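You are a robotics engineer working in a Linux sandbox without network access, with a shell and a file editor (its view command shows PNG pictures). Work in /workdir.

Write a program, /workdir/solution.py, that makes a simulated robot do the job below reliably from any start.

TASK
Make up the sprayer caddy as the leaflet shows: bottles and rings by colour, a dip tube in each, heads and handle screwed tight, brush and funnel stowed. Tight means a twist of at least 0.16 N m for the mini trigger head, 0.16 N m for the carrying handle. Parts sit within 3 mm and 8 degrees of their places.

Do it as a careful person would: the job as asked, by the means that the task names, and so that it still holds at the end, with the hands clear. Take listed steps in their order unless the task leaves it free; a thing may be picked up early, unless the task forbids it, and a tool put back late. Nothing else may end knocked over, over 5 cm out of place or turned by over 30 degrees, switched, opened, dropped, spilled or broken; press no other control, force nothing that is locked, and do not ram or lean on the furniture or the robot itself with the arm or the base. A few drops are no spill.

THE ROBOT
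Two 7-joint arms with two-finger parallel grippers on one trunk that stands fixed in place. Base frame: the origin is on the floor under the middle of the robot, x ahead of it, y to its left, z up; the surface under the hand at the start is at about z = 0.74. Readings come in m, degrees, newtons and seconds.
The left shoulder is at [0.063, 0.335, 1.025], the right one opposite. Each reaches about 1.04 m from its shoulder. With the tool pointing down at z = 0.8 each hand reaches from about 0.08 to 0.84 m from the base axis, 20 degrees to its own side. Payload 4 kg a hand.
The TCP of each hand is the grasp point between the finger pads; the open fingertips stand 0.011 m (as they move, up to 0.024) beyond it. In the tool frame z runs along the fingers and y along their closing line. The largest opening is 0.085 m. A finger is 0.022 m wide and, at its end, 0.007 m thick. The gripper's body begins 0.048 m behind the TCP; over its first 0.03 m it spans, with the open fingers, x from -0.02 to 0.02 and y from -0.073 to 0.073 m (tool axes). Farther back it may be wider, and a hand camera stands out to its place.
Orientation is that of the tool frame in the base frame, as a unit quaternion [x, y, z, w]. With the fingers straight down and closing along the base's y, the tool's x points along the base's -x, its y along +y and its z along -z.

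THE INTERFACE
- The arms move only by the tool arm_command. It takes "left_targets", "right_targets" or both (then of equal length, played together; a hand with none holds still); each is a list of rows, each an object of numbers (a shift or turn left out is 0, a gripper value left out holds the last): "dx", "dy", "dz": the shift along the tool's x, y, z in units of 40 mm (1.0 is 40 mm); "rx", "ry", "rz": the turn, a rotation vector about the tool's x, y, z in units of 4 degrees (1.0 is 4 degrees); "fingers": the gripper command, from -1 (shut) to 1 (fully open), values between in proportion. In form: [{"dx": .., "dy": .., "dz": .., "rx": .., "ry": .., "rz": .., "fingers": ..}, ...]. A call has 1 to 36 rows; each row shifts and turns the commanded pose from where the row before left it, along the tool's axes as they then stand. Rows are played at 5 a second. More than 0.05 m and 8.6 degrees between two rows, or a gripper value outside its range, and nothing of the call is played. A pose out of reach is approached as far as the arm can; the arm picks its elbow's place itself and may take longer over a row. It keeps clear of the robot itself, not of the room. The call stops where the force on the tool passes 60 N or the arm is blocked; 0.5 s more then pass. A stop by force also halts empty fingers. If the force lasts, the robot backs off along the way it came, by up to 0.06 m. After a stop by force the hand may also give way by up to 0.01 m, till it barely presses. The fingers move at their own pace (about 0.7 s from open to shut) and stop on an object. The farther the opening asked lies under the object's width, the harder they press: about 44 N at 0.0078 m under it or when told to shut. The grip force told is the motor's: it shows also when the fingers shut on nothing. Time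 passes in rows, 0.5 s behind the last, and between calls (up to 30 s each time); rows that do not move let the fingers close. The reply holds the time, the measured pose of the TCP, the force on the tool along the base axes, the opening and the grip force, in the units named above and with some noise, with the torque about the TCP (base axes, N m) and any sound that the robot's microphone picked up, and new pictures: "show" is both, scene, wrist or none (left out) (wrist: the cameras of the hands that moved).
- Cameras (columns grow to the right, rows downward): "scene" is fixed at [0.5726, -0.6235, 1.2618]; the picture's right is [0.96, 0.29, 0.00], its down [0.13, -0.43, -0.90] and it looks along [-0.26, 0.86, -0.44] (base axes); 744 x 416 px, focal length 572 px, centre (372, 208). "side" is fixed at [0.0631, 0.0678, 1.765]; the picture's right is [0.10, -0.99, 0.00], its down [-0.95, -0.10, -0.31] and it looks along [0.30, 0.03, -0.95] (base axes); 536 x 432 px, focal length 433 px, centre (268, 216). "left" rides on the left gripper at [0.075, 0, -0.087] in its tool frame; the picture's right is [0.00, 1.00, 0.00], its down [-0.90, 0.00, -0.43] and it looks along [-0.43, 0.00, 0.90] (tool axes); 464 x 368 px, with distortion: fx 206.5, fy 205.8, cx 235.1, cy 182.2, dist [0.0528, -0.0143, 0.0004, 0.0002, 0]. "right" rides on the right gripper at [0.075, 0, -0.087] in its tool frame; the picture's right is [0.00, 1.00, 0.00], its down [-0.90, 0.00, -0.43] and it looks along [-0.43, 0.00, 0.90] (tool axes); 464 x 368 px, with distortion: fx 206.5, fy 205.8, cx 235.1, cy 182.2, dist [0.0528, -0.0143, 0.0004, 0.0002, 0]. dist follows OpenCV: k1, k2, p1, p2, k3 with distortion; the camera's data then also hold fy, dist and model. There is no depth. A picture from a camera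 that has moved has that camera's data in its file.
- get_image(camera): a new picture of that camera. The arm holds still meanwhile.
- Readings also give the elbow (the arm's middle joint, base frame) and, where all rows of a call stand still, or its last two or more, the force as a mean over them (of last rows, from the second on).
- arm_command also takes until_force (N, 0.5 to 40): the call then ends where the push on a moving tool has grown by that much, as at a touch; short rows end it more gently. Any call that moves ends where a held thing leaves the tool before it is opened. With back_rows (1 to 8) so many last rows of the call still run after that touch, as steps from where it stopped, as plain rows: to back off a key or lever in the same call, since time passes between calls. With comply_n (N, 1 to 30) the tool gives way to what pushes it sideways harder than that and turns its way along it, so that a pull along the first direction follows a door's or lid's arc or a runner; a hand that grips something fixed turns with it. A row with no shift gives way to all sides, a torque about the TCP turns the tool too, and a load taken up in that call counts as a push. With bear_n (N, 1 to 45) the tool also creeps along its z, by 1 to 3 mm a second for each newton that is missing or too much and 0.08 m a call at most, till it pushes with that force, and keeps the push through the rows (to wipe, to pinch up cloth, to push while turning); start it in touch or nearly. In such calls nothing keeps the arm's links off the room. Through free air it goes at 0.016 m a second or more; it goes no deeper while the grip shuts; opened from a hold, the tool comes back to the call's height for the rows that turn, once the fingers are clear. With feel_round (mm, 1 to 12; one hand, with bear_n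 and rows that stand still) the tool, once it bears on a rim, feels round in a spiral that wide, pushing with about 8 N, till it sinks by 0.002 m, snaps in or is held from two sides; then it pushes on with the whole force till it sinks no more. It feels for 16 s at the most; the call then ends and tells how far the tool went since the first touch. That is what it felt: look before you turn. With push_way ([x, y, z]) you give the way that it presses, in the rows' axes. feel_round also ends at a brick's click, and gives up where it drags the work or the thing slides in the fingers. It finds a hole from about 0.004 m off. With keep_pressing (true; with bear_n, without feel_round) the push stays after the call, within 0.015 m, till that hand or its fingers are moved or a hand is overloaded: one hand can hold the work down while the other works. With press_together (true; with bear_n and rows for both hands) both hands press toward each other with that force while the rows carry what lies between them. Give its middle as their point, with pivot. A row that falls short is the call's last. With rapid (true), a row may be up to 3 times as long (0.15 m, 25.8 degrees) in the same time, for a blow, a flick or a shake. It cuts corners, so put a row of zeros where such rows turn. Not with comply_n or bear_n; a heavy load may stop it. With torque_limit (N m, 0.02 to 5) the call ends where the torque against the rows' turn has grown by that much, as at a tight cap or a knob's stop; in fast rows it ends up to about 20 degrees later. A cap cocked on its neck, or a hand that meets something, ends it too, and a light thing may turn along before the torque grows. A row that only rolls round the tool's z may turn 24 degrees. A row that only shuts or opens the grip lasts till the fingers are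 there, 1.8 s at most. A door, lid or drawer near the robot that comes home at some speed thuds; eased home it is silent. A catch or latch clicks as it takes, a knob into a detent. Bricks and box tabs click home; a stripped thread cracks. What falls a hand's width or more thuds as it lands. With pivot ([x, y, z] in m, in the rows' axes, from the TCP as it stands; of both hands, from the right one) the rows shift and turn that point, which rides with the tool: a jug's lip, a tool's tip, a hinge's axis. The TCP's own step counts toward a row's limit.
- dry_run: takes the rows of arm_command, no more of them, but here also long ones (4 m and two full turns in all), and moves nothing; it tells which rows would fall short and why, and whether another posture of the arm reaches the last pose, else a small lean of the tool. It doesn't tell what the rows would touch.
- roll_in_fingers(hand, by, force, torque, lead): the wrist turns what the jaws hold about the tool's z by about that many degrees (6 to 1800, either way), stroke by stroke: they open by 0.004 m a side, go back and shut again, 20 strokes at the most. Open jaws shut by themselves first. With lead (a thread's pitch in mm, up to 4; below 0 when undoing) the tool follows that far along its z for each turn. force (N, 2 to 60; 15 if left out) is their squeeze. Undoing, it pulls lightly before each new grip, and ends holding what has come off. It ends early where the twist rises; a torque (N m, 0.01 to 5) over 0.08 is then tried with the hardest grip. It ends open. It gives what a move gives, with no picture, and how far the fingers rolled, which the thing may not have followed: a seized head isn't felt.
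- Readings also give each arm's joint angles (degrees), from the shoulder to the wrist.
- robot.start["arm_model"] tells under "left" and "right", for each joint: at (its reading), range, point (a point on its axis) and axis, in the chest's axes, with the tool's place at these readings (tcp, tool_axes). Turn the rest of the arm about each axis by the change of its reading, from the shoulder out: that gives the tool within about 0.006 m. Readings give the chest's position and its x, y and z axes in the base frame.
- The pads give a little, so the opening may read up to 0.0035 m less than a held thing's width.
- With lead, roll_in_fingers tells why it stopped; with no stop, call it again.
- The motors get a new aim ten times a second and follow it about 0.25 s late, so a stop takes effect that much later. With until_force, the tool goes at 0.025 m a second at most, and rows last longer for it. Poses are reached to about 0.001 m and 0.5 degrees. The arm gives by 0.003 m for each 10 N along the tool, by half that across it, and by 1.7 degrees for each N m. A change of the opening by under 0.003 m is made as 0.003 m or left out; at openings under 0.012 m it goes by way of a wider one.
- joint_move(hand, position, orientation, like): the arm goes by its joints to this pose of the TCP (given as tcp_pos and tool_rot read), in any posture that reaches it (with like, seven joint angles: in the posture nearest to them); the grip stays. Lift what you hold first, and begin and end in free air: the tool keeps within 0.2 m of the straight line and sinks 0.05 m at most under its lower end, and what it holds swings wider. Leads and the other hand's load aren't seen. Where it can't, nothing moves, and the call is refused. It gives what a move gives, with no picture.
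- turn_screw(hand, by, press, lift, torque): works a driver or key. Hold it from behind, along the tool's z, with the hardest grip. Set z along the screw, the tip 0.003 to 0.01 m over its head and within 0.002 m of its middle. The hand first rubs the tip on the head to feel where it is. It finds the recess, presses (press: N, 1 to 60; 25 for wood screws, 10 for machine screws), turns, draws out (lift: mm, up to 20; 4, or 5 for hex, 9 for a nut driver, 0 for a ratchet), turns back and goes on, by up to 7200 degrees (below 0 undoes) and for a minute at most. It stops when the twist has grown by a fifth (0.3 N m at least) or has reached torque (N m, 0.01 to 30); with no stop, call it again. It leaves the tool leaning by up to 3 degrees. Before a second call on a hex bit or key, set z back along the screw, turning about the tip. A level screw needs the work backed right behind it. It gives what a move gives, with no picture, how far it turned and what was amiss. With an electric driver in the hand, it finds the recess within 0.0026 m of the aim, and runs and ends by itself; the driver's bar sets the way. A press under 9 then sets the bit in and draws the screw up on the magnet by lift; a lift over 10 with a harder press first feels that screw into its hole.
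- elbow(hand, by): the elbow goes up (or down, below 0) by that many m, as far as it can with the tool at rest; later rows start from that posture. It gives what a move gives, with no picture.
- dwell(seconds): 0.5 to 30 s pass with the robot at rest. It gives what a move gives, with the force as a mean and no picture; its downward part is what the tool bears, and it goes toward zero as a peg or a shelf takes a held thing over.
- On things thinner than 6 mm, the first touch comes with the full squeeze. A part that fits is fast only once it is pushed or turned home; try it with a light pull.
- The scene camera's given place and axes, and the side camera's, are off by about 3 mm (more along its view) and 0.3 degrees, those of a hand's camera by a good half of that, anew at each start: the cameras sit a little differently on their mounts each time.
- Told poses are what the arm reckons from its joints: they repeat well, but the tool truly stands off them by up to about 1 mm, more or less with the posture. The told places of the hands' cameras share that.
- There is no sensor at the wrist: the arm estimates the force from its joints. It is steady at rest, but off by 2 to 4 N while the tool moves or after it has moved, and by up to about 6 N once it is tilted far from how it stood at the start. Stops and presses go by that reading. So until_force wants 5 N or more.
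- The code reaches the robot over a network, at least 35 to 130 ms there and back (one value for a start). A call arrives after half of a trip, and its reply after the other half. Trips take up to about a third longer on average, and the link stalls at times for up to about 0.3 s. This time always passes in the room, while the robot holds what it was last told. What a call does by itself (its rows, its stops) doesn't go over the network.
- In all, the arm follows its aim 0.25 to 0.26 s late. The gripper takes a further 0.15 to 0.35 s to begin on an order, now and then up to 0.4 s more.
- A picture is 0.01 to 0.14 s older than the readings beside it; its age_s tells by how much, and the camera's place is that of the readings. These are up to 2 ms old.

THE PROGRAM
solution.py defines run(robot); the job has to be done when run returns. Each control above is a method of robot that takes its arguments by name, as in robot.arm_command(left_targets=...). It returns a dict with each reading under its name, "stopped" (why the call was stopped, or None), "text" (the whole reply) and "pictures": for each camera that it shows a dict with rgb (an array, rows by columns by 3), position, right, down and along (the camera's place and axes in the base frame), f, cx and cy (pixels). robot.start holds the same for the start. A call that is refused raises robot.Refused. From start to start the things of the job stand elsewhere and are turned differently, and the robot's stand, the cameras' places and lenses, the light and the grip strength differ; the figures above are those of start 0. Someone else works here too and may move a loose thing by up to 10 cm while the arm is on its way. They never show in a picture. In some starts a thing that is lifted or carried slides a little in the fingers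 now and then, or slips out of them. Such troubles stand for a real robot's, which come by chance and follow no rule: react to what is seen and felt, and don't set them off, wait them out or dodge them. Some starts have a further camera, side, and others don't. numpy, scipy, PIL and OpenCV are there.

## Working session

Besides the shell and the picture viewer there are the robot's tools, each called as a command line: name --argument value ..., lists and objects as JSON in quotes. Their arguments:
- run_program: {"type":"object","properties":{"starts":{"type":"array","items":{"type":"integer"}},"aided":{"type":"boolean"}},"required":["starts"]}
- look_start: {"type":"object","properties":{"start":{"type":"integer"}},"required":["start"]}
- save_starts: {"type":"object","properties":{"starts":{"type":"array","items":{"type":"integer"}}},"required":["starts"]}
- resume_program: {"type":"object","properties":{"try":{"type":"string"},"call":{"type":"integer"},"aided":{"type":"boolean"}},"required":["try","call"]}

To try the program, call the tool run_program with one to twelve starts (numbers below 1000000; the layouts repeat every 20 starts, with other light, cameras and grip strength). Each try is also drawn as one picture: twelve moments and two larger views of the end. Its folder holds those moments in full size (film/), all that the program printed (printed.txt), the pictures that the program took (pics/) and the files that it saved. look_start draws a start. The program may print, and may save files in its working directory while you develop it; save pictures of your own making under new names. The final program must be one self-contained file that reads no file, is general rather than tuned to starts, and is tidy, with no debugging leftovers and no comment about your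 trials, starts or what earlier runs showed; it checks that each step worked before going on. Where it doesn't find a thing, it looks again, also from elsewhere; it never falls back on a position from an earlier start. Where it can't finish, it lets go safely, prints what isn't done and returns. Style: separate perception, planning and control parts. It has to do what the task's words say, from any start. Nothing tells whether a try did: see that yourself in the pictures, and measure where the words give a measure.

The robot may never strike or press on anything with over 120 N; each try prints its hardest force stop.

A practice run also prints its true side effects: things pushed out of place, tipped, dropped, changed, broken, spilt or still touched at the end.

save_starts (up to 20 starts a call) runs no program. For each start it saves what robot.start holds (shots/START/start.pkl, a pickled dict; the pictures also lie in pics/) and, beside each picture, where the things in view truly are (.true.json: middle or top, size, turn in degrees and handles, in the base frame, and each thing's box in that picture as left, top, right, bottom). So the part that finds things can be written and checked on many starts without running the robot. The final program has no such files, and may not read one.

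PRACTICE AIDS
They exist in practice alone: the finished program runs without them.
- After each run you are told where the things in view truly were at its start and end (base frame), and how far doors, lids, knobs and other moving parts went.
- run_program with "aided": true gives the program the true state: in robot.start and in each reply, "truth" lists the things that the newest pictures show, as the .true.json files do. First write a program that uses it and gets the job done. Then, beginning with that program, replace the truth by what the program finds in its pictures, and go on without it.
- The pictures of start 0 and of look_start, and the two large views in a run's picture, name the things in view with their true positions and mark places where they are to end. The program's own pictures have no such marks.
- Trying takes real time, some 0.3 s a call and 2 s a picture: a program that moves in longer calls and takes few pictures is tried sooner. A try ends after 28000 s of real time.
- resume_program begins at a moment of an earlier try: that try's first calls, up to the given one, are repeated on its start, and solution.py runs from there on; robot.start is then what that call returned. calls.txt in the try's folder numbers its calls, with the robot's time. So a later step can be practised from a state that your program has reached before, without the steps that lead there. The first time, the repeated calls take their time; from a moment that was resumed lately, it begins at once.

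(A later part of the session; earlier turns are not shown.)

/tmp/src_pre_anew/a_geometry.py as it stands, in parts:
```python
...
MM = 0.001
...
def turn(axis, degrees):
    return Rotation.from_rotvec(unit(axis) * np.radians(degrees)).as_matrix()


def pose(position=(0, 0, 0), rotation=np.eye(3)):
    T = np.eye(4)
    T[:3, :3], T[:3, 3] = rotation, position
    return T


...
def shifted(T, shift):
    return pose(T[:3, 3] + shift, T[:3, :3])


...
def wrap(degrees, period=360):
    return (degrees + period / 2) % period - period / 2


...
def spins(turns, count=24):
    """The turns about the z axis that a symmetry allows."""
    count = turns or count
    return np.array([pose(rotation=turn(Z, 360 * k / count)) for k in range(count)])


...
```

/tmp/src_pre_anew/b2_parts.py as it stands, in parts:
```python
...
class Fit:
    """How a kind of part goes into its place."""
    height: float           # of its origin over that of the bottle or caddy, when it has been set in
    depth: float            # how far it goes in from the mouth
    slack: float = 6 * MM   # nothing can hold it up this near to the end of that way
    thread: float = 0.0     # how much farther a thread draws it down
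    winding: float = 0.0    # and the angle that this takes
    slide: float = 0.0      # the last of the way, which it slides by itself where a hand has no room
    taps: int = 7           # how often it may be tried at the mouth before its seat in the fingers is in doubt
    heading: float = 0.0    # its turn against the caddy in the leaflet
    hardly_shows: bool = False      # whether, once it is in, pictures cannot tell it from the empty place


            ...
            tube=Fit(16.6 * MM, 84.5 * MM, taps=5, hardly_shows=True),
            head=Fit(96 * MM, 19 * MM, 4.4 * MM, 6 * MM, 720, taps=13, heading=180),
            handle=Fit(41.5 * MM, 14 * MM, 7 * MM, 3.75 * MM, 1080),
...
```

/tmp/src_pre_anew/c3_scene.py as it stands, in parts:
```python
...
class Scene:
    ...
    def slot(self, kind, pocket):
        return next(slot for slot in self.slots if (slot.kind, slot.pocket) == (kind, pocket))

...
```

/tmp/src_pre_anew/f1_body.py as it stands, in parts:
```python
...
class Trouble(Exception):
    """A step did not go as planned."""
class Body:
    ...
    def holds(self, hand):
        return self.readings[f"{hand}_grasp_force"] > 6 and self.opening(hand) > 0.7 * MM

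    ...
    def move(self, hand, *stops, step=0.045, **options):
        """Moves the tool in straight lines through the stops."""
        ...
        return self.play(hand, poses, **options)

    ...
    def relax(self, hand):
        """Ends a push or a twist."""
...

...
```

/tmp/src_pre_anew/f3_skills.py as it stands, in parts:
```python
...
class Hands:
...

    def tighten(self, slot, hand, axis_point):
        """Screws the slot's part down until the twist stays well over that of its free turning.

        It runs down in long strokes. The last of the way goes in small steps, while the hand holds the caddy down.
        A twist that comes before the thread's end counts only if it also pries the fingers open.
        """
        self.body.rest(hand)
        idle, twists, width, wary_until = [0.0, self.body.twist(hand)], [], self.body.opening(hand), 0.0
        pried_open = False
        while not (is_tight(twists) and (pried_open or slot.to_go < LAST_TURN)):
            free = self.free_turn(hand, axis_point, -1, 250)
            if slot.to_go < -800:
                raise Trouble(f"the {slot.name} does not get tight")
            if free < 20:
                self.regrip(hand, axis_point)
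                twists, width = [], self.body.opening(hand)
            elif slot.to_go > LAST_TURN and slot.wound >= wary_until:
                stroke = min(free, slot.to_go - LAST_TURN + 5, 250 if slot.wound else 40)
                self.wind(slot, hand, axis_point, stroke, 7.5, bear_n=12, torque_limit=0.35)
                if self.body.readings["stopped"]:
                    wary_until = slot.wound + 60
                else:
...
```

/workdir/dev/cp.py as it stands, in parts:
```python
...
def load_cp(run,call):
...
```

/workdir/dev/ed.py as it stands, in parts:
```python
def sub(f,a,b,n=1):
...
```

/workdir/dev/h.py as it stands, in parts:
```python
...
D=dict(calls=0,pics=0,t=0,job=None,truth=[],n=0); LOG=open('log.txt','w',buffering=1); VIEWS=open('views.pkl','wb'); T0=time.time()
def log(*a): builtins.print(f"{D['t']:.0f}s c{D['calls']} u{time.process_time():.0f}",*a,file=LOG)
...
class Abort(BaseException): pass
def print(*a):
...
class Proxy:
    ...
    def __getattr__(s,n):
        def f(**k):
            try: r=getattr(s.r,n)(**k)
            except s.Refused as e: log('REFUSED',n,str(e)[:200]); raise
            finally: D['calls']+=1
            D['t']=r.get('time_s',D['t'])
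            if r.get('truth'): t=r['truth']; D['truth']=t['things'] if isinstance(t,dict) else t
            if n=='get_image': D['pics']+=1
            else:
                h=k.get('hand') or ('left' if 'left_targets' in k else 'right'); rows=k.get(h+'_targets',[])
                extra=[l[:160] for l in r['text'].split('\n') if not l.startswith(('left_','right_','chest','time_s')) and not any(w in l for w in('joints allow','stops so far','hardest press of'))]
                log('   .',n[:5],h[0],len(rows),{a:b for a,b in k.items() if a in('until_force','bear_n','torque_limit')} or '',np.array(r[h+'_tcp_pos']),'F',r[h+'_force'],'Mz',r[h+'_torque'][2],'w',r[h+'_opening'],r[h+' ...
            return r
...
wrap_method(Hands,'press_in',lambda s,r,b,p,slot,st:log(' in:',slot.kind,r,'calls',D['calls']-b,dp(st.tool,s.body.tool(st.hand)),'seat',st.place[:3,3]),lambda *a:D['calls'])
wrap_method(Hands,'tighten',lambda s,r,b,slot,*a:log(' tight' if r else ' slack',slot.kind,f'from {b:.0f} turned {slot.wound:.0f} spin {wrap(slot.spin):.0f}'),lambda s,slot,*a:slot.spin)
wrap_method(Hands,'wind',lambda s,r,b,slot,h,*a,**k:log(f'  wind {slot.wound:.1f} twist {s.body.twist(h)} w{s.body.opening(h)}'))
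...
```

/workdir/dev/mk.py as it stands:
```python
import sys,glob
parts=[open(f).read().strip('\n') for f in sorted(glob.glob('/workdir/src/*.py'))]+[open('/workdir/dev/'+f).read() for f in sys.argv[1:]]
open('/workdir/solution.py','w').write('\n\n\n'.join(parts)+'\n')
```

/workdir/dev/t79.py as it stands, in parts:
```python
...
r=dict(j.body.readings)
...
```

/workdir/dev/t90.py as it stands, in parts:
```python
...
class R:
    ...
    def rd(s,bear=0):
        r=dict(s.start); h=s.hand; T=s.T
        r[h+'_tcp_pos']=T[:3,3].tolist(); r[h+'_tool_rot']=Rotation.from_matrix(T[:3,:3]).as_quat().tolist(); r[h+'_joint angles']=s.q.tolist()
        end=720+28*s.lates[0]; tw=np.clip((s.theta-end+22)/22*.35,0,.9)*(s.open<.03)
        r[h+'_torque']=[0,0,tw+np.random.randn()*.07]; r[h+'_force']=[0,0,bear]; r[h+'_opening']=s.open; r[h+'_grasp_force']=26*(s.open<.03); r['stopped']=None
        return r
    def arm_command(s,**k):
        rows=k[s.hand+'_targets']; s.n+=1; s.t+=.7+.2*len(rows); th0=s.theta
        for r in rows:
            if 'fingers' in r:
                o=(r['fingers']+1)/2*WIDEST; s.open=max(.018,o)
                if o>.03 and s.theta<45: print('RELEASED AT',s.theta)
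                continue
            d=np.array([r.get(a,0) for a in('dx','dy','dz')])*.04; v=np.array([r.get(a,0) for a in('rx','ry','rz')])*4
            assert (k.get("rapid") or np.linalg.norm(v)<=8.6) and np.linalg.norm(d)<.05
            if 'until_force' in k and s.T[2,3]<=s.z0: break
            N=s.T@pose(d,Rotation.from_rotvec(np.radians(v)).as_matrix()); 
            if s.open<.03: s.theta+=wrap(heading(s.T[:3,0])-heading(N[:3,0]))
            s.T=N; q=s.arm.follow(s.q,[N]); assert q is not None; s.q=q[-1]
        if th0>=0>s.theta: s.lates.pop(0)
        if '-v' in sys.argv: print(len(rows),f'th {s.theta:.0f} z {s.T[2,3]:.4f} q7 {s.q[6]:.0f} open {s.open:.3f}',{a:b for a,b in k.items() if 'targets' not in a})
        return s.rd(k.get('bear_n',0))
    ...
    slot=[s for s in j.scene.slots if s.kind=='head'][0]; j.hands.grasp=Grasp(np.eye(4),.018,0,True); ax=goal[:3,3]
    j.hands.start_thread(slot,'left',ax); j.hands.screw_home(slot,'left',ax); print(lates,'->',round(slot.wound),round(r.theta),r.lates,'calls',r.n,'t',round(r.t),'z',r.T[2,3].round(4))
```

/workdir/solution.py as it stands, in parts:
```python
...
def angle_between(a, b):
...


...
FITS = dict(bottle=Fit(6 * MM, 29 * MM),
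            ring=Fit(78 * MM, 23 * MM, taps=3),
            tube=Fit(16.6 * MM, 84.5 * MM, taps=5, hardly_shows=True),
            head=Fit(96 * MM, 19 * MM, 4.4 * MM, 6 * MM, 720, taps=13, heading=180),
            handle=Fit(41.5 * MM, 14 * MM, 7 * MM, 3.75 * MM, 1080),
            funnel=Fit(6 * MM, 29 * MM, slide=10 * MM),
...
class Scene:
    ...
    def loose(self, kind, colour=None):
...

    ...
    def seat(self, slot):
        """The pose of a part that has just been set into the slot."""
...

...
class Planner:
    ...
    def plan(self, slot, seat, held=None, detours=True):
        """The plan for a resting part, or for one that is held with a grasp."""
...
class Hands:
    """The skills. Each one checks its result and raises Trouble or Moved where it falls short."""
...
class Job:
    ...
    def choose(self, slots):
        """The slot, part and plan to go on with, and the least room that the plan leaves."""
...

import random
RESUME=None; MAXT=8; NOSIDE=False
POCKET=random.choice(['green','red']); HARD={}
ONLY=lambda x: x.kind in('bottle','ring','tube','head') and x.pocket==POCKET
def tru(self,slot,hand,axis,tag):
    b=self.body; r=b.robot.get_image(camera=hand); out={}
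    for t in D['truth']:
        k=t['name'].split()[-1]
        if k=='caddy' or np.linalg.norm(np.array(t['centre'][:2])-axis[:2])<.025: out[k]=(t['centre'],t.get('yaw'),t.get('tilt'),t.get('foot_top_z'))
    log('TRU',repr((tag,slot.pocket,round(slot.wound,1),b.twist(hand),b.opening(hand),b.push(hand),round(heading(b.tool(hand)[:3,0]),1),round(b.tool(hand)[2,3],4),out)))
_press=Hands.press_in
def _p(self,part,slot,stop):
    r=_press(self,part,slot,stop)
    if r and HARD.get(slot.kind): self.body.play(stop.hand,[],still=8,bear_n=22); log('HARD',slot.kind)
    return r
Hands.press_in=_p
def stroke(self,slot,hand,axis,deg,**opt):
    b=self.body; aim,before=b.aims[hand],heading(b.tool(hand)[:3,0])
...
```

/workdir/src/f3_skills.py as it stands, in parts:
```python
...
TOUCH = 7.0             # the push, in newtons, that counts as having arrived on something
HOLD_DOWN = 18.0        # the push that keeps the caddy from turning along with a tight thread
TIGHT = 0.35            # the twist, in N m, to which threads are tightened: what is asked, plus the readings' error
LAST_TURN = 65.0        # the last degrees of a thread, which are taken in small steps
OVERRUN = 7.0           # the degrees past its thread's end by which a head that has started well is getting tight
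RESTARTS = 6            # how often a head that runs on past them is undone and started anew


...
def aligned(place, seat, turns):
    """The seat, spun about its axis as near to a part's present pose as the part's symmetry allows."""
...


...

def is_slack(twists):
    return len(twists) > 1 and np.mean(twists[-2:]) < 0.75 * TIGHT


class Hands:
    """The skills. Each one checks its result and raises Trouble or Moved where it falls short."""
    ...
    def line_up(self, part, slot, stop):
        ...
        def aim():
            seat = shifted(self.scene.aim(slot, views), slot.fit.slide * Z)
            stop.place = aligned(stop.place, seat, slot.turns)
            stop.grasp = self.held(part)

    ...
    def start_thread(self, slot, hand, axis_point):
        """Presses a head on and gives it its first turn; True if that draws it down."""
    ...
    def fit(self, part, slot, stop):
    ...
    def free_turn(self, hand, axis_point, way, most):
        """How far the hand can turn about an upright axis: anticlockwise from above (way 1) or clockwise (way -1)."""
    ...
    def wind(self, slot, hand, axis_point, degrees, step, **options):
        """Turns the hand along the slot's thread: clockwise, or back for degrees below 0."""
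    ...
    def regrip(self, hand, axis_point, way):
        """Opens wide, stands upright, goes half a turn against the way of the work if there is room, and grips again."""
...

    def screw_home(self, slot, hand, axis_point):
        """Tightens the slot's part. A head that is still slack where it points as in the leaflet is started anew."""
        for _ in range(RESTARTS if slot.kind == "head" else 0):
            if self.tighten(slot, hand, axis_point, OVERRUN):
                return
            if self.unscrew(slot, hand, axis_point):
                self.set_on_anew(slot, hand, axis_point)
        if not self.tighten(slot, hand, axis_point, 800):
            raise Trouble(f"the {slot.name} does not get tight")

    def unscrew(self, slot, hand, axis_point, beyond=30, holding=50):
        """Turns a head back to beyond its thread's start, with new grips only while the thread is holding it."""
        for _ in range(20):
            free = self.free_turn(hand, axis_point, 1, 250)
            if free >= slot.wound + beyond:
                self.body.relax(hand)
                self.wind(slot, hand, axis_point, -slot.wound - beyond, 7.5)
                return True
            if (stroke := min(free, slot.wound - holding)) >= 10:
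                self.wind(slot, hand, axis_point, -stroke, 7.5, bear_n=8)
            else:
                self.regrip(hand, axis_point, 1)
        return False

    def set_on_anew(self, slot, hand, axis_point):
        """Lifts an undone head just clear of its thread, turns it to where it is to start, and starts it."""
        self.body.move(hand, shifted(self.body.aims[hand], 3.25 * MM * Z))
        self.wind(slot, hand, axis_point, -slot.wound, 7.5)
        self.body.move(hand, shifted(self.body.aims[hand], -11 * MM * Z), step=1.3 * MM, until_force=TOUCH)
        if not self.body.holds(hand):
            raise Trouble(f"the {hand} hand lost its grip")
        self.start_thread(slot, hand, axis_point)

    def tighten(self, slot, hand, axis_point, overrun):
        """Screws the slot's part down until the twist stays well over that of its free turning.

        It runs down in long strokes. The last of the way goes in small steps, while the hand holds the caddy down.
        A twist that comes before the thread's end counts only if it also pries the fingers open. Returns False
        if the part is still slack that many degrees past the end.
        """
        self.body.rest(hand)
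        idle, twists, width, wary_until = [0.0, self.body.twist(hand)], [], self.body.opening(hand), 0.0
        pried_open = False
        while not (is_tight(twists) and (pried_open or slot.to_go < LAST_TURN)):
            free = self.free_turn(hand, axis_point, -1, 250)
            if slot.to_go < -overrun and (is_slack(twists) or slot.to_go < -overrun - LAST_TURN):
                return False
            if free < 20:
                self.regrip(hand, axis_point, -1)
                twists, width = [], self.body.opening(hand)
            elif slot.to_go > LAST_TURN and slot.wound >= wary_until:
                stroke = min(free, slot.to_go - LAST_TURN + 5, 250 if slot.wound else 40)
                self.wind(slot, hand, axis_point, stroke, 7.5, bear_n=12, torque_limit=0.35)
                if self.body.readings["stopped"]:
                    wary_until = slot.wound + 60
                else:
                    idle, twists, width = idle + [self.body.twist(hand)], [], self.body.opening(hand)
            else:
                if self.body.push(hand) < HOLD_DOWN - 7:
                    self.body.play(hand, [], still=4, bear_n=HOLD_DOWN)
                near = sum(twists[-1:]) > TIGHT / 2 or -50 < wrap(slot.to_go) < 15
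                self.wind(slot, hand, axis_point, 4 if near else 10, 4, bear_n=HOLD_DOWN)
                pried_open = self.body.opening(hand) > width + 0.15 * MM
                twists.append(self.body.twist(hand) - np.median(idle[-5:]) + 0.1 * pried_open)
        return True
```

```bash
cd /workdir && python3 dev/mk.py && for d in runs/038_*; do echo "== $d"; grep -h "CLASS" $d/log.txt | cut -d' ' -f5- | awk '{s=""; for(i=1;i<=NF;i++){ if($i ~ /^\[/) break; s=s (i==1?$i":":$i",")}; printf "%s%s ", s, ($NF!=0?"c"$NF:"")} END{print ""}'; done
```

```text
== runs/038_start41
first:11,12,12, -y:12,20,16, rest:11,14,12, push35:22,34,40, tilty:13,21,18,c1.0 lift:2,10,10, tiltx:2,24,56, -x:6,14,14, +y:16,12,24, spin100:-5,-8,-6, +x:6,10,8, reopen:2,8,2, nopush:17,8,16, b540:-13,-3,15, b360:15,53, b540:29,43, b360:29,42, b200:-7,-6,4, b360:-2,9,3, 
== runs/038_start42
first:16,5,34, push35:-19,9,47,c6.0 +y:-2,-6,23,c2.0 +x:-11,-9,17, nopush:-5,-2,40, -x:-5,14,-11, tilty:22,24,14, lift:18,3,32, tiltx:-6,-17,50, -y:-14,5,-4, reopen:-0,-6,-4, rest:34,20,8, spin100:-6,-2,38,c3.0 b540:-12,3,-8, b360:6,8,15, b540:24,15,8, b360:8,10,19, 
== runs/038_start43
first:-0,20,-2, tiltx:34,34,18, reopen:8,14,18, push35:-2,-6,-8, -y:-4,-12,-4, +x:17,-2,25, rest:23,10,14, nopush:4,24,31, tilty:17,20,25, spin100:0,1,13, +y:14,26,22, -x:18,8,12, lift:-4,9,3, b540:-8,-13,-8, b360:8,5,4, b540:-1,-4,-8, b360:2,14,10, b200:1,21,11, 
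== runs/038_start44
first:43, +x:38,58, -x:16,32,52, -y:35,46, tilty:46, spin100:31,65,c-1.0 +y:48, nopush:46, reopen:43, rest:23,44, lift:51, push35:40,58, tiltx:-6,-5,-9, b540:44, b360:34,50, b540:46, b360:36,66, b200:21,32,51, 
== runs/038_start45
first:-1,-1,-8, nopush:-8,4,14, +y:-1,11,2, -y:-3,7,12, -x:-4,2,8, spin100:30,36,34, push35:10,2,-2, reopen:-3,-16,4, rest:8,20,12, lift:6,4,6, tiltx:10,-8,2, +x:7,23,25, tilty:8,4,6, b540:8,16,32, b360:-3,3,-9, b540:1,9,5, b360:14,36,48,c-1.0 b200:-4,1,6, 
== runs/038_start46
first:18,7,16, -x:36,56, tiltx:-8,-5,74, +y:0,24,74, reopen:14,14,12, push35:6,24,50,c-2.0 -y:10,15,17, lift:1,16,39,c-1.0 tilty:0,12,10, nopush:2,12,4, rest:26,38,44,c-6.0 +x:16,28,38,c-5.0 spin100:34,40,60, b540:42,40,48, b360:4,-1,12, b540:6,12,16, b360:6,11,3, b200:12,4,11, 
== runs/038_start47
first:28,44,c-1.0 tilty:30,29,34,c-5.0 tiltx:43, +x:22,38,38,c-5.0 spin100:30,42, rest:48, reopen:44, nopush:1,12,20,c-8.0 push35:38,48, -y:30,30,30,c-10.0 -x:38,55, lift:42,46,c-3.0 +y:40,46, b540:2,8,-0,c-1.0 b360:29,40,72,c-2.0 b540:42,66, b360:30,42,42,c-4.0 b200:-3,-5,0, 
== runs/038_start49
first:-2,2,4, tiltx:-2,-1,3, rest:23,24,19, tilty:0,-7,3, push35:-4,3,4, lift:4,1,2, nopush:8,10,17, -x:12,16,11, -y:20,18,12, spin100:2,-2,14, +x:10,9,4, +y:10,12,-2, reopen:-3,7,9, b540:8,4,0, b360:6,2,-6, b540:21,7,15, b360:12,1,1, 
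== runs/038_start50
first:5,12,3, spin100:1,16,10, tilty:8,10,0, reopen:-2,0,7, +x:10,14,6, nopush:6,14,16, +y:9,16,11, rest:8,18,22, -x:4,7,2, push35:5,6,12, lift:6,-6,6, tiltx:12,6,10, -y:-8,18,1, b540:9,16,16, b360:4,6,11, b540:-2,12,3, b360:-2,-11,-1, b200:24,22,43,c-1.0 
== runs/038_start51
first:8,-6,1, -x:11,5,13, +x:0,12,10, nopush:-14,2,6,c-1.0 -y:-8,4,8, spin100:9,18,10, +y:5,14,12, push35:4,-0,10, lift:2,-1,17, rest:8,14,14,c1.0 reopen:20,14,3, tiltx:11,14,7, tilty:2,10,10, b540:11,1,10, b360:1,-4,1, b540:7,1,5, b360:36,8,8, 
== runs/038_start57
first:2,2,14, reopen:4,7,5, nopush:10,15,7, +y:-3,3,3, -y:-4,-4,4, +x:4,14,6, rest:20,15,16, tiltx:-8,-11,-0, lift:5,6,16, tilty:16,4,2, push35:0,-1,6,c1.0 spin100:14,12,18, -x:13,3,11, b540:-0,2,6, b360:16,16,10, b540:3,-2,3,c-1.0 b360:-6,10,18, b200:30,45, 
== runs/038_start59
first:21,42,42, -x:18,28,44, tilty:20,32,44, push35:29,40,56, spin100:42, reopen:6,18,12, nopush:8,13,14, -y:-2,-2,4, rest:22,38,48, tiltx:44, lift:50, +y:-3,1,3, +x:-1,7,12, b540:6,6,10, b360:8,15,16, b540:4,4,6,c1.0 b360:5,2,-1, b200:8,21,17, b360:18,36,28, 
```

```bash
cd /workdir && cp -r src /tmp/src_037 && grep -n "spin" src/*.py | grep -v "^src/f3" | cut -c1-200; grep -n "def seat" -A14 src/c3_scene.py; grep -n "def put_in" -A16 src/c3_scene.py;  grep -n "def vacate" -A14 src/c3_scene.py; grep -h "60 N\|force" runs/038_start4[146]/log.txt | grep -v "until_force\|grasp" | cut -c1-260 | head -4; grep -n "seat" src/e3_plan.py | cut -c1-190
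```

```text
src/a_geometry.py:88:def spins(turns, count=24):
src/a_geometry.py:100:    spin = Rotation.from_rotvec(share * rotation_vector(A[:3, :3].T @ B[:3, :3])).as_matrix()
src/a_geometry.py:101:    return pose(A[:3, 3] + share * (B[:3, 3] - A[:3, 3]), A[:3, :3] @ spin)
src/b2_parts.py:136:    """The caddy with parts in it, each given by its kind, colour, place and spin. Only the colour codes keep their tones."""
src/b2_parts.py:138:    for kind, colour, place, spin in (("caddy", None, (0, 0, 0), 0), *parts):
src/b2_parts.py:141:            corners = carry(pose(place, turn(Z, spin)), face.corners) / MM
src/b2_parts.py:176:    spin: float = 0.0       # the part's turn against the leaflet's
src/c2_find.py:184:    spins = Rotation.from_rotvec(np.radians(tilt) * random.normal(size=(len(poses), 3))).as_matrix()
src/c2_find.py:187:    moved[:, :3, :3] = spins @ poses[:, :3, :3]
src/c3_scene.py:106:        return self.seat(slot) @ pose(-slot.sunk * Z, turn(Z, slot.spin))
src/c3_scene.py:116:        parts = [(slot.kind, slot.colour, (*slot.spot, slot.height - slot.sunk), slot.fit.heading + slot.spin)
src/c3_scene.py:122:        slot.spin = heading((invert(self.seat(slot)) @ place)[:3, 0])
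src/c3_scene.py:124:            slot.spin -= wrap(slot.spin, 90)
src/c3_scene.py:168:            guesses += [self.berth(slot) @ spin for slot in self.tried_slots(thing)
src/c3_scene.py:169:                        for spin in (spins(0) if slot.fit.thread else [np.eye(4)])]
src/c3_scene.py:311:        """Tells whether the slot's part is seen where it belongs. Of a screwed part, it also measures the spin."""
src/c3_scene.py:317:            sighting = max((examine(evidence, part.at(part.pose @ spin), *spread) for spin in spins(0)), key=lambda s: s.support)
src/c3_scene.py:320:            slot.spin = heading((invert(self.seat(slot)) @ found)[:3, 0])
src/d_arm.py:43:        spin = Rotation.from_matrix(goals[:, :3, :3] @ T[:, :3, :3].transpose(0, 2, 1)).as_rotvec()
src/d_arm.py:44:        error = np.hstack([goals[:, :3, 3] - T[:, :3, 3], 0.3 * spin])
src/e3_plan.py:72:    for spin in spins(KINDS[kind].turns, 12):
src/e3_plan.py:73:        tool = spin @ grasp.tool
src/e3_plan.py:157:        return self.stops(nodes, place @ spins(KINDS[self.part.kind].turns), next(free, heights[-1]) + 4 * MM)
src/e3_plan.py:175:                          shifted(seat, slot.fit.slide * Z) @ spins(slot.turns),
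src/e3_plan.py:257:            for yaw, spin in itertools.product(range(first, first + sector, 30), spins(1 if up[2] > 0.99 else kind.turns, 2)):
src/e3_plan.py:258:                R = turn(Z, yaw) @ swing(up, Z) @ spin[:3, :3]
74:    def seated(self):
75-        return [slot.part for slot in self.slots if slot.part]
76-
77-    @property
78-    def resting(self):
79-        return [thing for thing in self.things if not thing.hand]
80-
81-    def loose(self, kind, colour=None):
82-        return [thing for thing in self.others(*self.seated) if (thing.kind, thing.colour) == (kind, colour)]
83-
84-    def slot(self, kind, pocket):
85-        return next(slot for slot in self.slots if (slot.kind, slot.pocket) == (kind, pocket))
86-
87-    def stack(self, slot):
88-        """The parts in the slot's pocket."""
--
100:    def seat(self, slot):
101-        """The pose of a part that has just been set into the slot."""
102-        return self.one("caddy").pose @ pose([*slot.spot, slot.height], turn(Z, slot.fit.heading))
103-
104-    def berth(self, slot):
105-        """The pose of the slot's part after the turns that it has been given."""
106-        return self.seat(slot) @ pose(-slot.sunk * Z, turn(Z, slot.spin))
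107-
108-    def reseat(self):
109-        """Lets the parts in the caddy follow it."""
110-        for slot in self.slots:
111-            if slot.part:
112-                slot.part.pose = self.berth(slot)
113-
114-    def made_up(self, place):
120:    def put_in(self, slot, part, place):
121-        slot.part, part.hand = part, None
122-        slot.spin = heading((invert(self.seat(slot)) @ place)[:3, 0])
123-        if slot.kind == "bottle":
124-            slot.spin -= wrap(slot.spin, 90)
125-        self.reseat()
126-
127-    def lose(self, thing):
128-        """Forgets a thing's place; the parts in the caddy go with it."""
129-        self.things = self.others(thing, *self.seated * (thing.kind == "caddy"))
130-        self.last_seen.append(thing)
131-
132-    def vacate(self, slot, for_sure=False):
133-        """Notes that the slot's part is not where it was put."""
134-        self.lose(slot.part)
135-        slot.part, slot.done, slot.tried = None, False, not for_sure
136-
132:    def vacate(self, slot, for_sure=False):
133-        """Notes that the slot's part is not where it was put."""
134-        self.lose(slot.part)
135-        slot.part, slot.done, slot.tried = None, False, not for_sure
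136-
137-    def add(self, thing):
138-        """Takes in a thing that has been found. One that has dropped into a slot of its kind stays there."""
139-        self.things.append(settle(make(thing.kind, thing.pose, thing.colour)))
140-        if thing.kind == "caddy":
141-            self.things += self.seated
142-            self.reseat()
143-        elif thing.kind == "rack" and not self.one("neighbours"):
144-            self.things.append(make("neighbours", thing.pose))
145-        for slot in self.tried_slots(thing):
146-            if is_at(thing.pose, self.berth(slot), 7 * MM if slot.fit.thread else 4 * MM):
352s c213 u42    . arm_c l 3 {'bear_n': 35} [0.5154 0.1365 0.8856] F [-0.4, 2.1, 2.2] Mz 0.02 w 0.018 17.6 q [ 41  36  30  92 -20  58  29] stopped in row 3 (left hand): the force on the tool passed its limit at 60 N (the readings are from after the stop); the 
473s c292 u46    . arm_c l 3 {'bear_n': 35} [0.5068 0.2247 0.8859] F [-1.4, -0.2, 3.2] Mz -0.09 w 0.0181 29.1 q [13 30  0 97  0 53 44] stopped in row 3 (left hand): the force on the tool passed its limit at 60 N (the readings are from after the stop); the comm
419s c255 u48    . arm_c l 7 {'bear_n': 35} [0.5284 0.0496 0.8856] F [-0.6, 0.4, 2.9] Mz -0.03 w 0.018 24.7 q [ 47  42  29  80 -21  64  44] stopped in row 7 (left hand): the force on the tool passed its limit at 60 N (the readings are from after the stop); the
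159:    def fittings(self, slot, seat, nodes):
163:            ways = [0.07 * Z, 0.07 * seat[:3, 1] * np.sign(slot.spot[1]) + 0.01 * Z]
165:            sides = sorted((sign * axis for axis in seat[:3, :2].T for sign in (1, -1)), key=lambda side: side @ [1, 0.5, 0])
170:            astray = np.array([angle_between(stop.place[:3, 0], seat[:3, 0]) for stop in options])
175:                          shifted(seat, slot.fit.slide * Z) @ spins(slot.turns),
284:    def plan(self, slot, seat, held=None, detours=True):
289:            best = self.connect(starts, self.fittings(slot, seat, [node]))
292:            ends = self.fittings(slot, seat, self.nodes)
295:            ends = self.fittings(slot, seat, self.nodes)
```

```bash
cd /workdir && sed -n 159,178p src/e3_plan.py && python3 - <<'E'
import sys; sys.path.insert(0,'dev')
from ed import sub
import re
sub('b2_parts.py','''    hardly_shows: bool = False      # whether, once it is in, pictures cannot tell it from the empty place
''','''    lead: float = 0.0       # how far short of that it is set on, since it may pass its thread's end before it is tight
    hardly_shows: bool = False      # whether, once it is in, pictures cannot tell it from the empty place

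    def entry(self, seat):
        """The pose to which a hand brings the part, before it slides or is screwed."""
        return shifted(seat, self.slide * Z) @ pose(0 * Z, turn(Z, self.lead))
''')
sub('b2_parts.py','taps=13, heading=180)','taps=13, heading=180, lead=23)')
sub('e3_plan.py','shifted(seat, slot.fit.slide * Z) @ spins(slot.turns)','slot.fit.entry(seat) @ spins(slot.turns)')
f='f3_skills.py'
sub(f,'''            seat = shifted(self.scene.aim(slot, views), slot.fit.slide * Z)
            stop.place = aligned(stop.place, seat, slot.turns)
''','''            stop.place = aligned(stop.place, slot.fit.entry(self.scene.aim(slot, views)), slot.turns)
''')
sub(f,'''OVERRUN = 7.0           # the degrees past its thread's end by which a head that has started well is getting tight
RESTARTS = 6            # how often a head that runs on past them is undone and started anew
''','''LAG = 4.0               # the degrees by which a tight head stays behind the hand that has turned it
ASTRAY = 6.0            # how many degrees a tight head may point off the leaflet's way
RESTARTS = 8            # how often one that points farther off is undone and started anew
''')
sub(f,'''

def is_slack(twists):
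    return len(twists) > 1 and np.mean(twists[-2:]) < 0.75 * TIGHT
''','''

def next_lead(slot):
    """The lead for a head's next start: halfway between the one it has needed and the nearer of the two usual ones."""
    needed = -slot.to_go - LAG
    usual = min((-LAG, slot.fit.lead), key=lambda lead: abs(lead - needed))
    return usual + np.clip(needed - usual, -10, 10) / 2
''')
s=open('src/f3_skills.py').read()
a,b=s.index('    def screw_home('),s.index('    def tighten(')
s=s[:a]+'''    def screw_home(self, slot, hand, axis_point):
        """Tightens the slot's part. A head that then points astray is undone and started that much sooner or later."""
        self.tighten(slot, hand, axis_point)
        restarts = RESTARTS if slot.turns else 0
        while slot.kind == "head" and abs(astray := wrap(slot.spin + LAG)) > ASTRAY:
            if not restarts:
                print(f"The {slot.name} is tight, but points {abs(astray):.0f} degrees off the leaflet's way.")
                break
            restarts, lead = restarts - 1, next_lead(slot)
            if self.unscrew(slot, hand, axis_point):
                self.set_on_anew(slot, hand, axis_point, lead)
            self.tighten(slot, hand, axis_point)

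    def unscrew(self, slot, hand, axis_point, beyond=35, holding=90):
        """Turns a head back to beyond its thread's start, with new grips only while the thread is holding it."""
        for _ in range(20):
            free = self.free_turn(hand, axis_point, 1, 250)
            if free >= slot.wound + beyond:
                self.body.relax(hand)
                self.wind(slot, hand, axis_point, -slot.wound - beyond, 7.5)
                return True
            if (stroke := min(free, slot.wound - holding)) >= 10:
                self.wind(slot, hand, axis_point, -stroke, 7.5, bear_n=HOLD_DOWN if slot.to_go < 30 else 8)
            else:
                self.regrip(hand, axis_point, 1)
        return False

    def set_on_anew(self, slot, hand, axis_point, lead):
        """Lifts an undone head just clear of its thread, turns it to that lead and starts it again."""
        self.body.move(hand, shifted(self.body.aims[hand], 3.5 * MM * Z))
        self.wind(slot, hand, axis_point, np.clip(wrap(slot.spin - lead), 0, 70), 7.5)
        self.body.move(hand, shifted(self.body.aims[hand], -11 * MM * Z), step=1.3 * MM, until_force=TOUCH)
        slot.wound = 0.0
        if not self.body.holds(hand):
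            raise Trouble(f"the {hand} hand lost its grip")
        self.start_thread(slot, hand, axis_point)

'''+s[b:]
open('src/f3_skills.py','w').write(s)
sub(f,'def tighten(self, slot, hand, axis_point, overrun):','def tighten(self, slot, hand, axis_point):')
sub(f,''' pries the fingers open. Returns False
        if the part is still slack that many degrees past the end.
''',''' pries the fingers open.
''')
sub(f,'''            if slot.to_go < -overrun and (is_slack(twists) or slot.to_go < -overrun - LAST_TURN):
                return False
''','''            if slot.to_go < -800:
                raise Trouble(f"the {slot.name} does not get tight")
''')
sub(f,'''0.1 * pried_open)
        return True''','''0.1 * pried_open)''')
sub('dev/h.py',"log(' tight' if r else ' slack',","log(' tight',")
E
python3 dev/mk.py && sed -i "s/j.hands.start_thread(slot,'left',ax); j.hands.screw_home/slot.spin=23; j.hands.start_thread(slot,'left',ax); j.hands.screw_home/; s/round(slot.wound),round(r.theta),/round(slot.wound),round(r.theta),round(wrap(slot.spin)),/; s/if 'until_force' in k and s.T\[2,3\]<=s.z0: break/if 'until_force' in k and s.T[2,3]<=s.z0: s.theta=0; break/; s/end=720+28/end=714+28/" dev/t90.py && sed -i 's/for lates,q7 in .*/for lates,q7 in (([1],-110),([0,0],-110),([0,1,1],0),([0,1]*6,60),([0,1,0,0],100)):/' dev/t90.py && python3 dev/t90.py
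```

```text
    def fittings(self, slot, seat, nodes):
        """The stops at which the part can go into its slot."""
        ways = [0.02 * Z]
        if slot.fit.slide:
            ways = [0.07 * Z, 0.07 * seat[:3, 1] * np.sign(slot.spot[1]) + 0.01 * Z]
        elif slot.kind == "handle":
            sides = sorted((sign * axis for axis in seat[:3, :2].T for sign in (1, -1)), key=lambda side: side @ [1, 0.5, 0])
            ways = [0.1 * Z] + [0.12 * side + 0.01 * Z for side in sides[:2]]

        def room_to_tighten(options, q):
            """The last joint should have far to go, and the part should point much as in the leaflet."""
            astray = np.array([angle_between(stop.place[:3, 0], seat[:3, 0]) for stop in options])
            return (np.abs(q[:, 6] + 130 * TIGHTENING[options[0].hand]) / 1000
                    + np.abs(wrap(astray, 360 / KINDS[slot.kind].turns)) / 200)

        ends = self.stops([node for node in nodes if node[1].final],
                          shifted(seat, slot.fit.slide * Z) @ spins(slot.turns),
                          slot.fit.depth - slot.fit.slide + HOVER, ways, room_to_tighten if slot.fit.thread else None)
        for stop in ends.values():
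            stop.in_slot = True
[1] -> 746 746 -3 [1] calls 37 t 75 z 0.8937
[0, 0] -> 720 720 -5 [0] calls 85 t 194 z 0.8939
[0, 1, 1] -> 750 750 -10 [1] calls 167 t 364 z 0.8927
The head at the green pocket is tight, but points 25 degrees off the leaflet's way.
[0, 1, 0, 1, 0, 1, 0, 1, 0, 1, 0, 1] -> 722 722 21 [0, 1, 0, 1] calls 497 t 1124 z 0.8937
[0, 1, 0, 0] -> 722 722 -7 [0] calls 217 t 486 z 0.8929
```

```bash
cd /workdir && python3 - <<'E'
import sys; sys.path.insert(0,'dev')
from ed import sub
sub('e3_plan.py','''        ways = [0.02 * Z]
        if slot.fit.slide:''','''        entry, ways = slot.fit.entry(seat), [0.02 * Z]
        if slot.fit.slide:''')
sub('e3_plan.py','angle_between(stop.place[:3, 0], seat[:3, 0]) for stop in options','angle_between(stop.place[:3, 0], entry[:3, 0]) for stop in options')
sub('e3_plan.py','''if node[1].final],
                          slot.fit.entry(seat) @ spins(slot.turns),
''','''if node[1].final], entry @ spins(slot.turns),
''')
open('dev/exp5.py','w').write('''import random
RESUME=None; MAXT=12; NOSIDE=False
PAIR=random.choice([('green','red'),('green','yellow'),('red','blue'),('yellow','blue')])
ONLY=lambda x: x.kind in('bottle','ring','tube','head') and x.pocket in PAIR
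_fin=Hands.finish
def _f(self,slot,stop,axis):
    _fin(self,slot,stop,axis)
    if slot.kind=='head':
        out={}
        for cam in (None,'scene'):
            if cam: self.body.robot.get_image(camera=cam)
            for t in D['truth']:
                k=t['name'].split()[-1]
                if k=='caddy' or np.linalg.norm(np.array(t['centre'][:2])-axis[:2])<.025: out[k]=t.get('yaw')
        log('TRU',slot.pocket,f'wound {slot.wound:.0f} seen spin {wrap(slot.spin):.1f}',out)
Hands.finish=_f
''')
E
python3 dev/mk.py && python3 dev/t90.py | head -3 && python3 dev/mk.py exp5.py h.py && python3 - <<'E'
s=open('/workdir/solution.py').read()
s=s.replace("            D['t']=r.get('time_s',D['t'])\n","            D['t']=r.get('time_s',D['t'])\n            if D['t']>1060 or time.time()-T0>2800: raise Abort()\n")
open('/workdir/solution.py','w').write(s)
E
grep -c "D\['t'\]>1060" solution.py; (cd /tmp && python3 -c "import sys; sys.path.insert(0,'/workdir'); import solution"); cat dev/t79.py | head -30
```

```text
[1] -> 750 750 -7 [1] calls 38 t 77 z 0.8937
[0, 0] -> 718 718 -1 [0] calls 84 t 193 z 0.8939
[0, 1, 1] -> 754 754 -10 [1] calls 170 t 369 z 0.8927
1
from cp import *
j=load_cp('033_start60',921); sc=j.scene
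v=load_views('033_start60',[166])[166]
sc.things=v.things if False else sc.things
part=sc.loose('brush')[0]; slot=sc.slot('brush',None)
held=[t for t in v.things if t.hand][0]; part.pose,part.hand=held.pose,'right'
r=dict(j.body.readings)
for h in HANDS:
    r[h+'_tcp_pos']=v.tools[h][:3,3]; r[h+'_tool_rot']=Rotation.from_matrix(v.tools[h][:3,:3]).as_quat(); r[h+'_opening']=v.openings[h]
r['right_joint angles']=[46,45,-11,54,8,82,-14]; r['left_joint angles']=[12,0,15,57,-3,74,3]; j.body.readings=r
g=min(grasps_of('brush'),key=lambda g:np.abs(g.tool-invert(part.pose))[2].sum()); j.hands.grasp=g
p=j.hands.planner(part); ends=p.fittings(slot,sc.seat(slot),p.nodes)
for (h,gg),s in ends.items(): print(sd(s),s.way,s.rise,s.opening,'heading',heading(s.tool[:3,0]))
plan=p.plan(slot,sc.seat(slot),j.hands.held(part)); s=plan.step; print(sd(s),s.way,s.clear[:3,3],heading(s.tool[:3,0]))
R=Router(j.pilot.space('right'),j.pilot.posture('right'),s.clear)
print('ends',[e[1] for e in R.ends],R.least_elbow_room,'margin',R.arm.solve(s.clear))
for height in (0.0,0.87,0.91,0.95,1.0):
    w=R._raised(height) if height else [R.start.tool,R.goal]
    print(height,[x[:3,3] for x in w],R._through(w) is not None)
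    stops=[R.start.tool,*w,R.goal]; q=R.start.joints
    for A,B in zip(stops,stops[1:]):
        poses=line(A,B,0.015,6); post=R.arm.follow(q,poses)
        if post is None: print('   none'); break
        q=post[-1]
        print('   ',R.arm.margin(post).min().round(1),R.space.elbow_room(post).min().round(3),np.array([R._room(T)*1000 for T in poses]).round(1),np.array([1000*min([R.MARGIN] + [0.7 * room - 1.5 * MM + 0.15 * sideways(T, end) for end, room in R.ends]) for T in poses]).round(1))
j.hands.misses+= [s.tool]*5
p=j.hands.planner(part); ends=p.fittings(slot,sc.seat(slot),p.nodes)
for (h,gg),e in ends.items(): print(sd(e),heading(e.tool[:3,0]))
held=j.hands.held(part); node=('right',held); starts={node:Stop(*node,None,0.0)}
print(p.connect(starts,ends).cost)
```

```bash
cd /workdir && cat dev/cp.py | head -20; cp solution.py /tmp/exp5_solution.py; cat > dev/t92.py <<'E'
from cp import *
import glob,os,dataclasses,sys,time
t0=time.time()
for run in sys.argv[1:]:
    calls=sorted(int(f[:-4]) for f in os.listdir(f'/workdir/runs/{run}/cp')); out=[]
    for c in calls[12:16]:
        j=load_cp(run,c); sc=j.scene
        slots=[s for s in sc.slots if s.kind=='head' and not s.done]
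        if not slots or not sc.loose('head'): continue
        res=[]
        for lead in (0,23):
            object.__setattr__(FITS['head'],'lead',lead)
            try: plan,slot,part,lr=j.choose(slots); res.append(f'{plan.cost:.2f}'+('' if lr>1.4*MM else '!'))
            except Trouble: res.append('none')
        out.append('/'.join(res))
    print(run,*out,f'{time.time()-t0:.0f}s',flush=True)
E
python3 dev/mk.py; cd dev; (timeout 70 python3 t92.py 037_start61 037_start62 037_start63 037_start64 037_start65 037_start66 & timeout 70 python3 t92.py 037_start67 037_start68 037_start69 037_start70 037_start71 037_start72; wait); cp /tmp/exp5_solution.py /workdir/solution.py
```

```text
from dv import *
class FakeRobot:
    Refused=Exception
    def __init__(s,start): s.start=start
def load_cp(run,call):
    cp=pickle.load(open(sorted(glob.glob(f'/workdir/runs/{run}*/cp/{call}.pkl'))[0],'rb')); j=Job(FakeRobot(cp['start'])); sc=j.scene
    sc.bench=Bench(cp['wall'],cp.get('edge')); sc.things=[make(k,P,c) for k,P,c,h in cp['things']]; j.body.mounts=cp['mounts']
    for x,(i,spin,done) in zip(sc.slots,cp['slots']): x.part=None if i is None else sc.things[i]; x.spin=spin; x.done=done; x.wound=x.fit.winding*done
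    return j
def load_views(run,want,fixed=False):
    out={}; f=open(sorted(glob.glob(f'/workdir/runs/{run}*/views.pkl'))[0],'rb')
    while True:
        try: i,cam,pic,png,mount,tools,openings,col,things=pickle.load(f)
        except EOFError: return out
        if i in want and cam in HANDS or fixed and cam not in HANDS:
            v=View(dict(pic,rgb=cv2.imdecode(png,1)),mount,cam if cam in HANDS else None,tools,openings,col); v.things=[make(k,P,c).at(P,h) for k,P,c,h in things]; out[i if cam in HANDS else cam]=v
def sd(st): return st and (f"{st.hand} tilt {angle_between(st.tool[:3,2],-Z):.0f} w{st.grasp.width/MM:.0f} at {st.tool[:3,3]} cost {st.cost:.2f}" if isinstance(st,Stop) else f"meet {st.taker} {st.cost:.2f}")
037_start61 0.17/0.16 2.22/2.24 0.16/0.17 0.16/0.17 2s
037_start62 0.17/0.18 1.65/1.65 0.17/0.18 0.19/0.17 4s
037_start67 1.67/1.65 1.80/1.78 1.77/1.75 7s
037_start63 1.75/1.75 0.19/0.17 0.18/0.17 2.05/2.03 8s
037_start68 2.05/2.03 0.25/2.29 0.24/0.22 1.72/1.69 10s
037_start69 1.72/1.73 1.95/1.94 1.70/1.71 2.06/2.05 15s
037_start64 1.86/1.83 1.78/1.76 1.73/1.71 2.09/2.08 16s
037_start65 1.98/1.96 1.99/1.99 4.99/4.96 24s
037_start66 1.74/1.76 2.03/2.03 2.29/2.30 1.75/1.73 31s
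037_start70 1.83/1.83 1.46/1.44 4.68/4.66 4.79/4.77 38s
037_start71 1.84/1.85 2.18/2.16 1.79/1.79 0.20/0.18 42s
037_start72 1.87/1.87 2.04/2.02 0.12/0.11 4.97/4.95 51s
```

```bash
cd /workdir && head -c 600 solution.py && ls runs | tail -5 && diff solution.py /tmp/exp5_solution.py && echo same && cat dev/exp5.py
```

```text
"""Makes up the sprayer caddy: bottles, rings, dip tubes, trigger heads, handle, brush and funnel.

The file has these parts: geometry, part models, perception, planning, control and the job itself.
Lengths are in metres and angles in degrees, unless a name or a comment says otherwise.
"""
import itertools
from dataclasses import dataclass, replace
from functools import cached_property, lru_cache

import cv2
import numpy as np
from scipy.spatial import ConvexHull
from scipy.spatial.transform import Rotation

# ====================================================================================038_start49
038_start50
038_start51
038_start57
038_start59
same
import random
RESUME=None; MAXT=12; NOSIDE=False
PAIR=random.choice([('green','red'),('green','yellow'),('red','blue'),('yellow','blue')])
ONLY=lambda x: x.kind in('bottle','ring','tube','head') and x.pocket in PAIR
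_fin=Hands.finish
def _f(self,slot,stop,axis):
    _fin(self,slot,stop,axis)
    if slot.kind=='head':
        out={}
        for cam in (None,'scene'):
            if cam: self.body.robot.get_image(camera=cam)
            for t in D['truth']:
                k=t['name'].split()[-1]
                if k=='caddy' or np.linalg.norm(np.array(t['centre'][:2])-axis[:2])<.025: out[k]=t.get('yaw')
        log('TRU',slot.pocket,f'wound {slot.wound:.0f} seen spin {wrap(slot.spin):.1f}',out)
Hands.finish=_f
```

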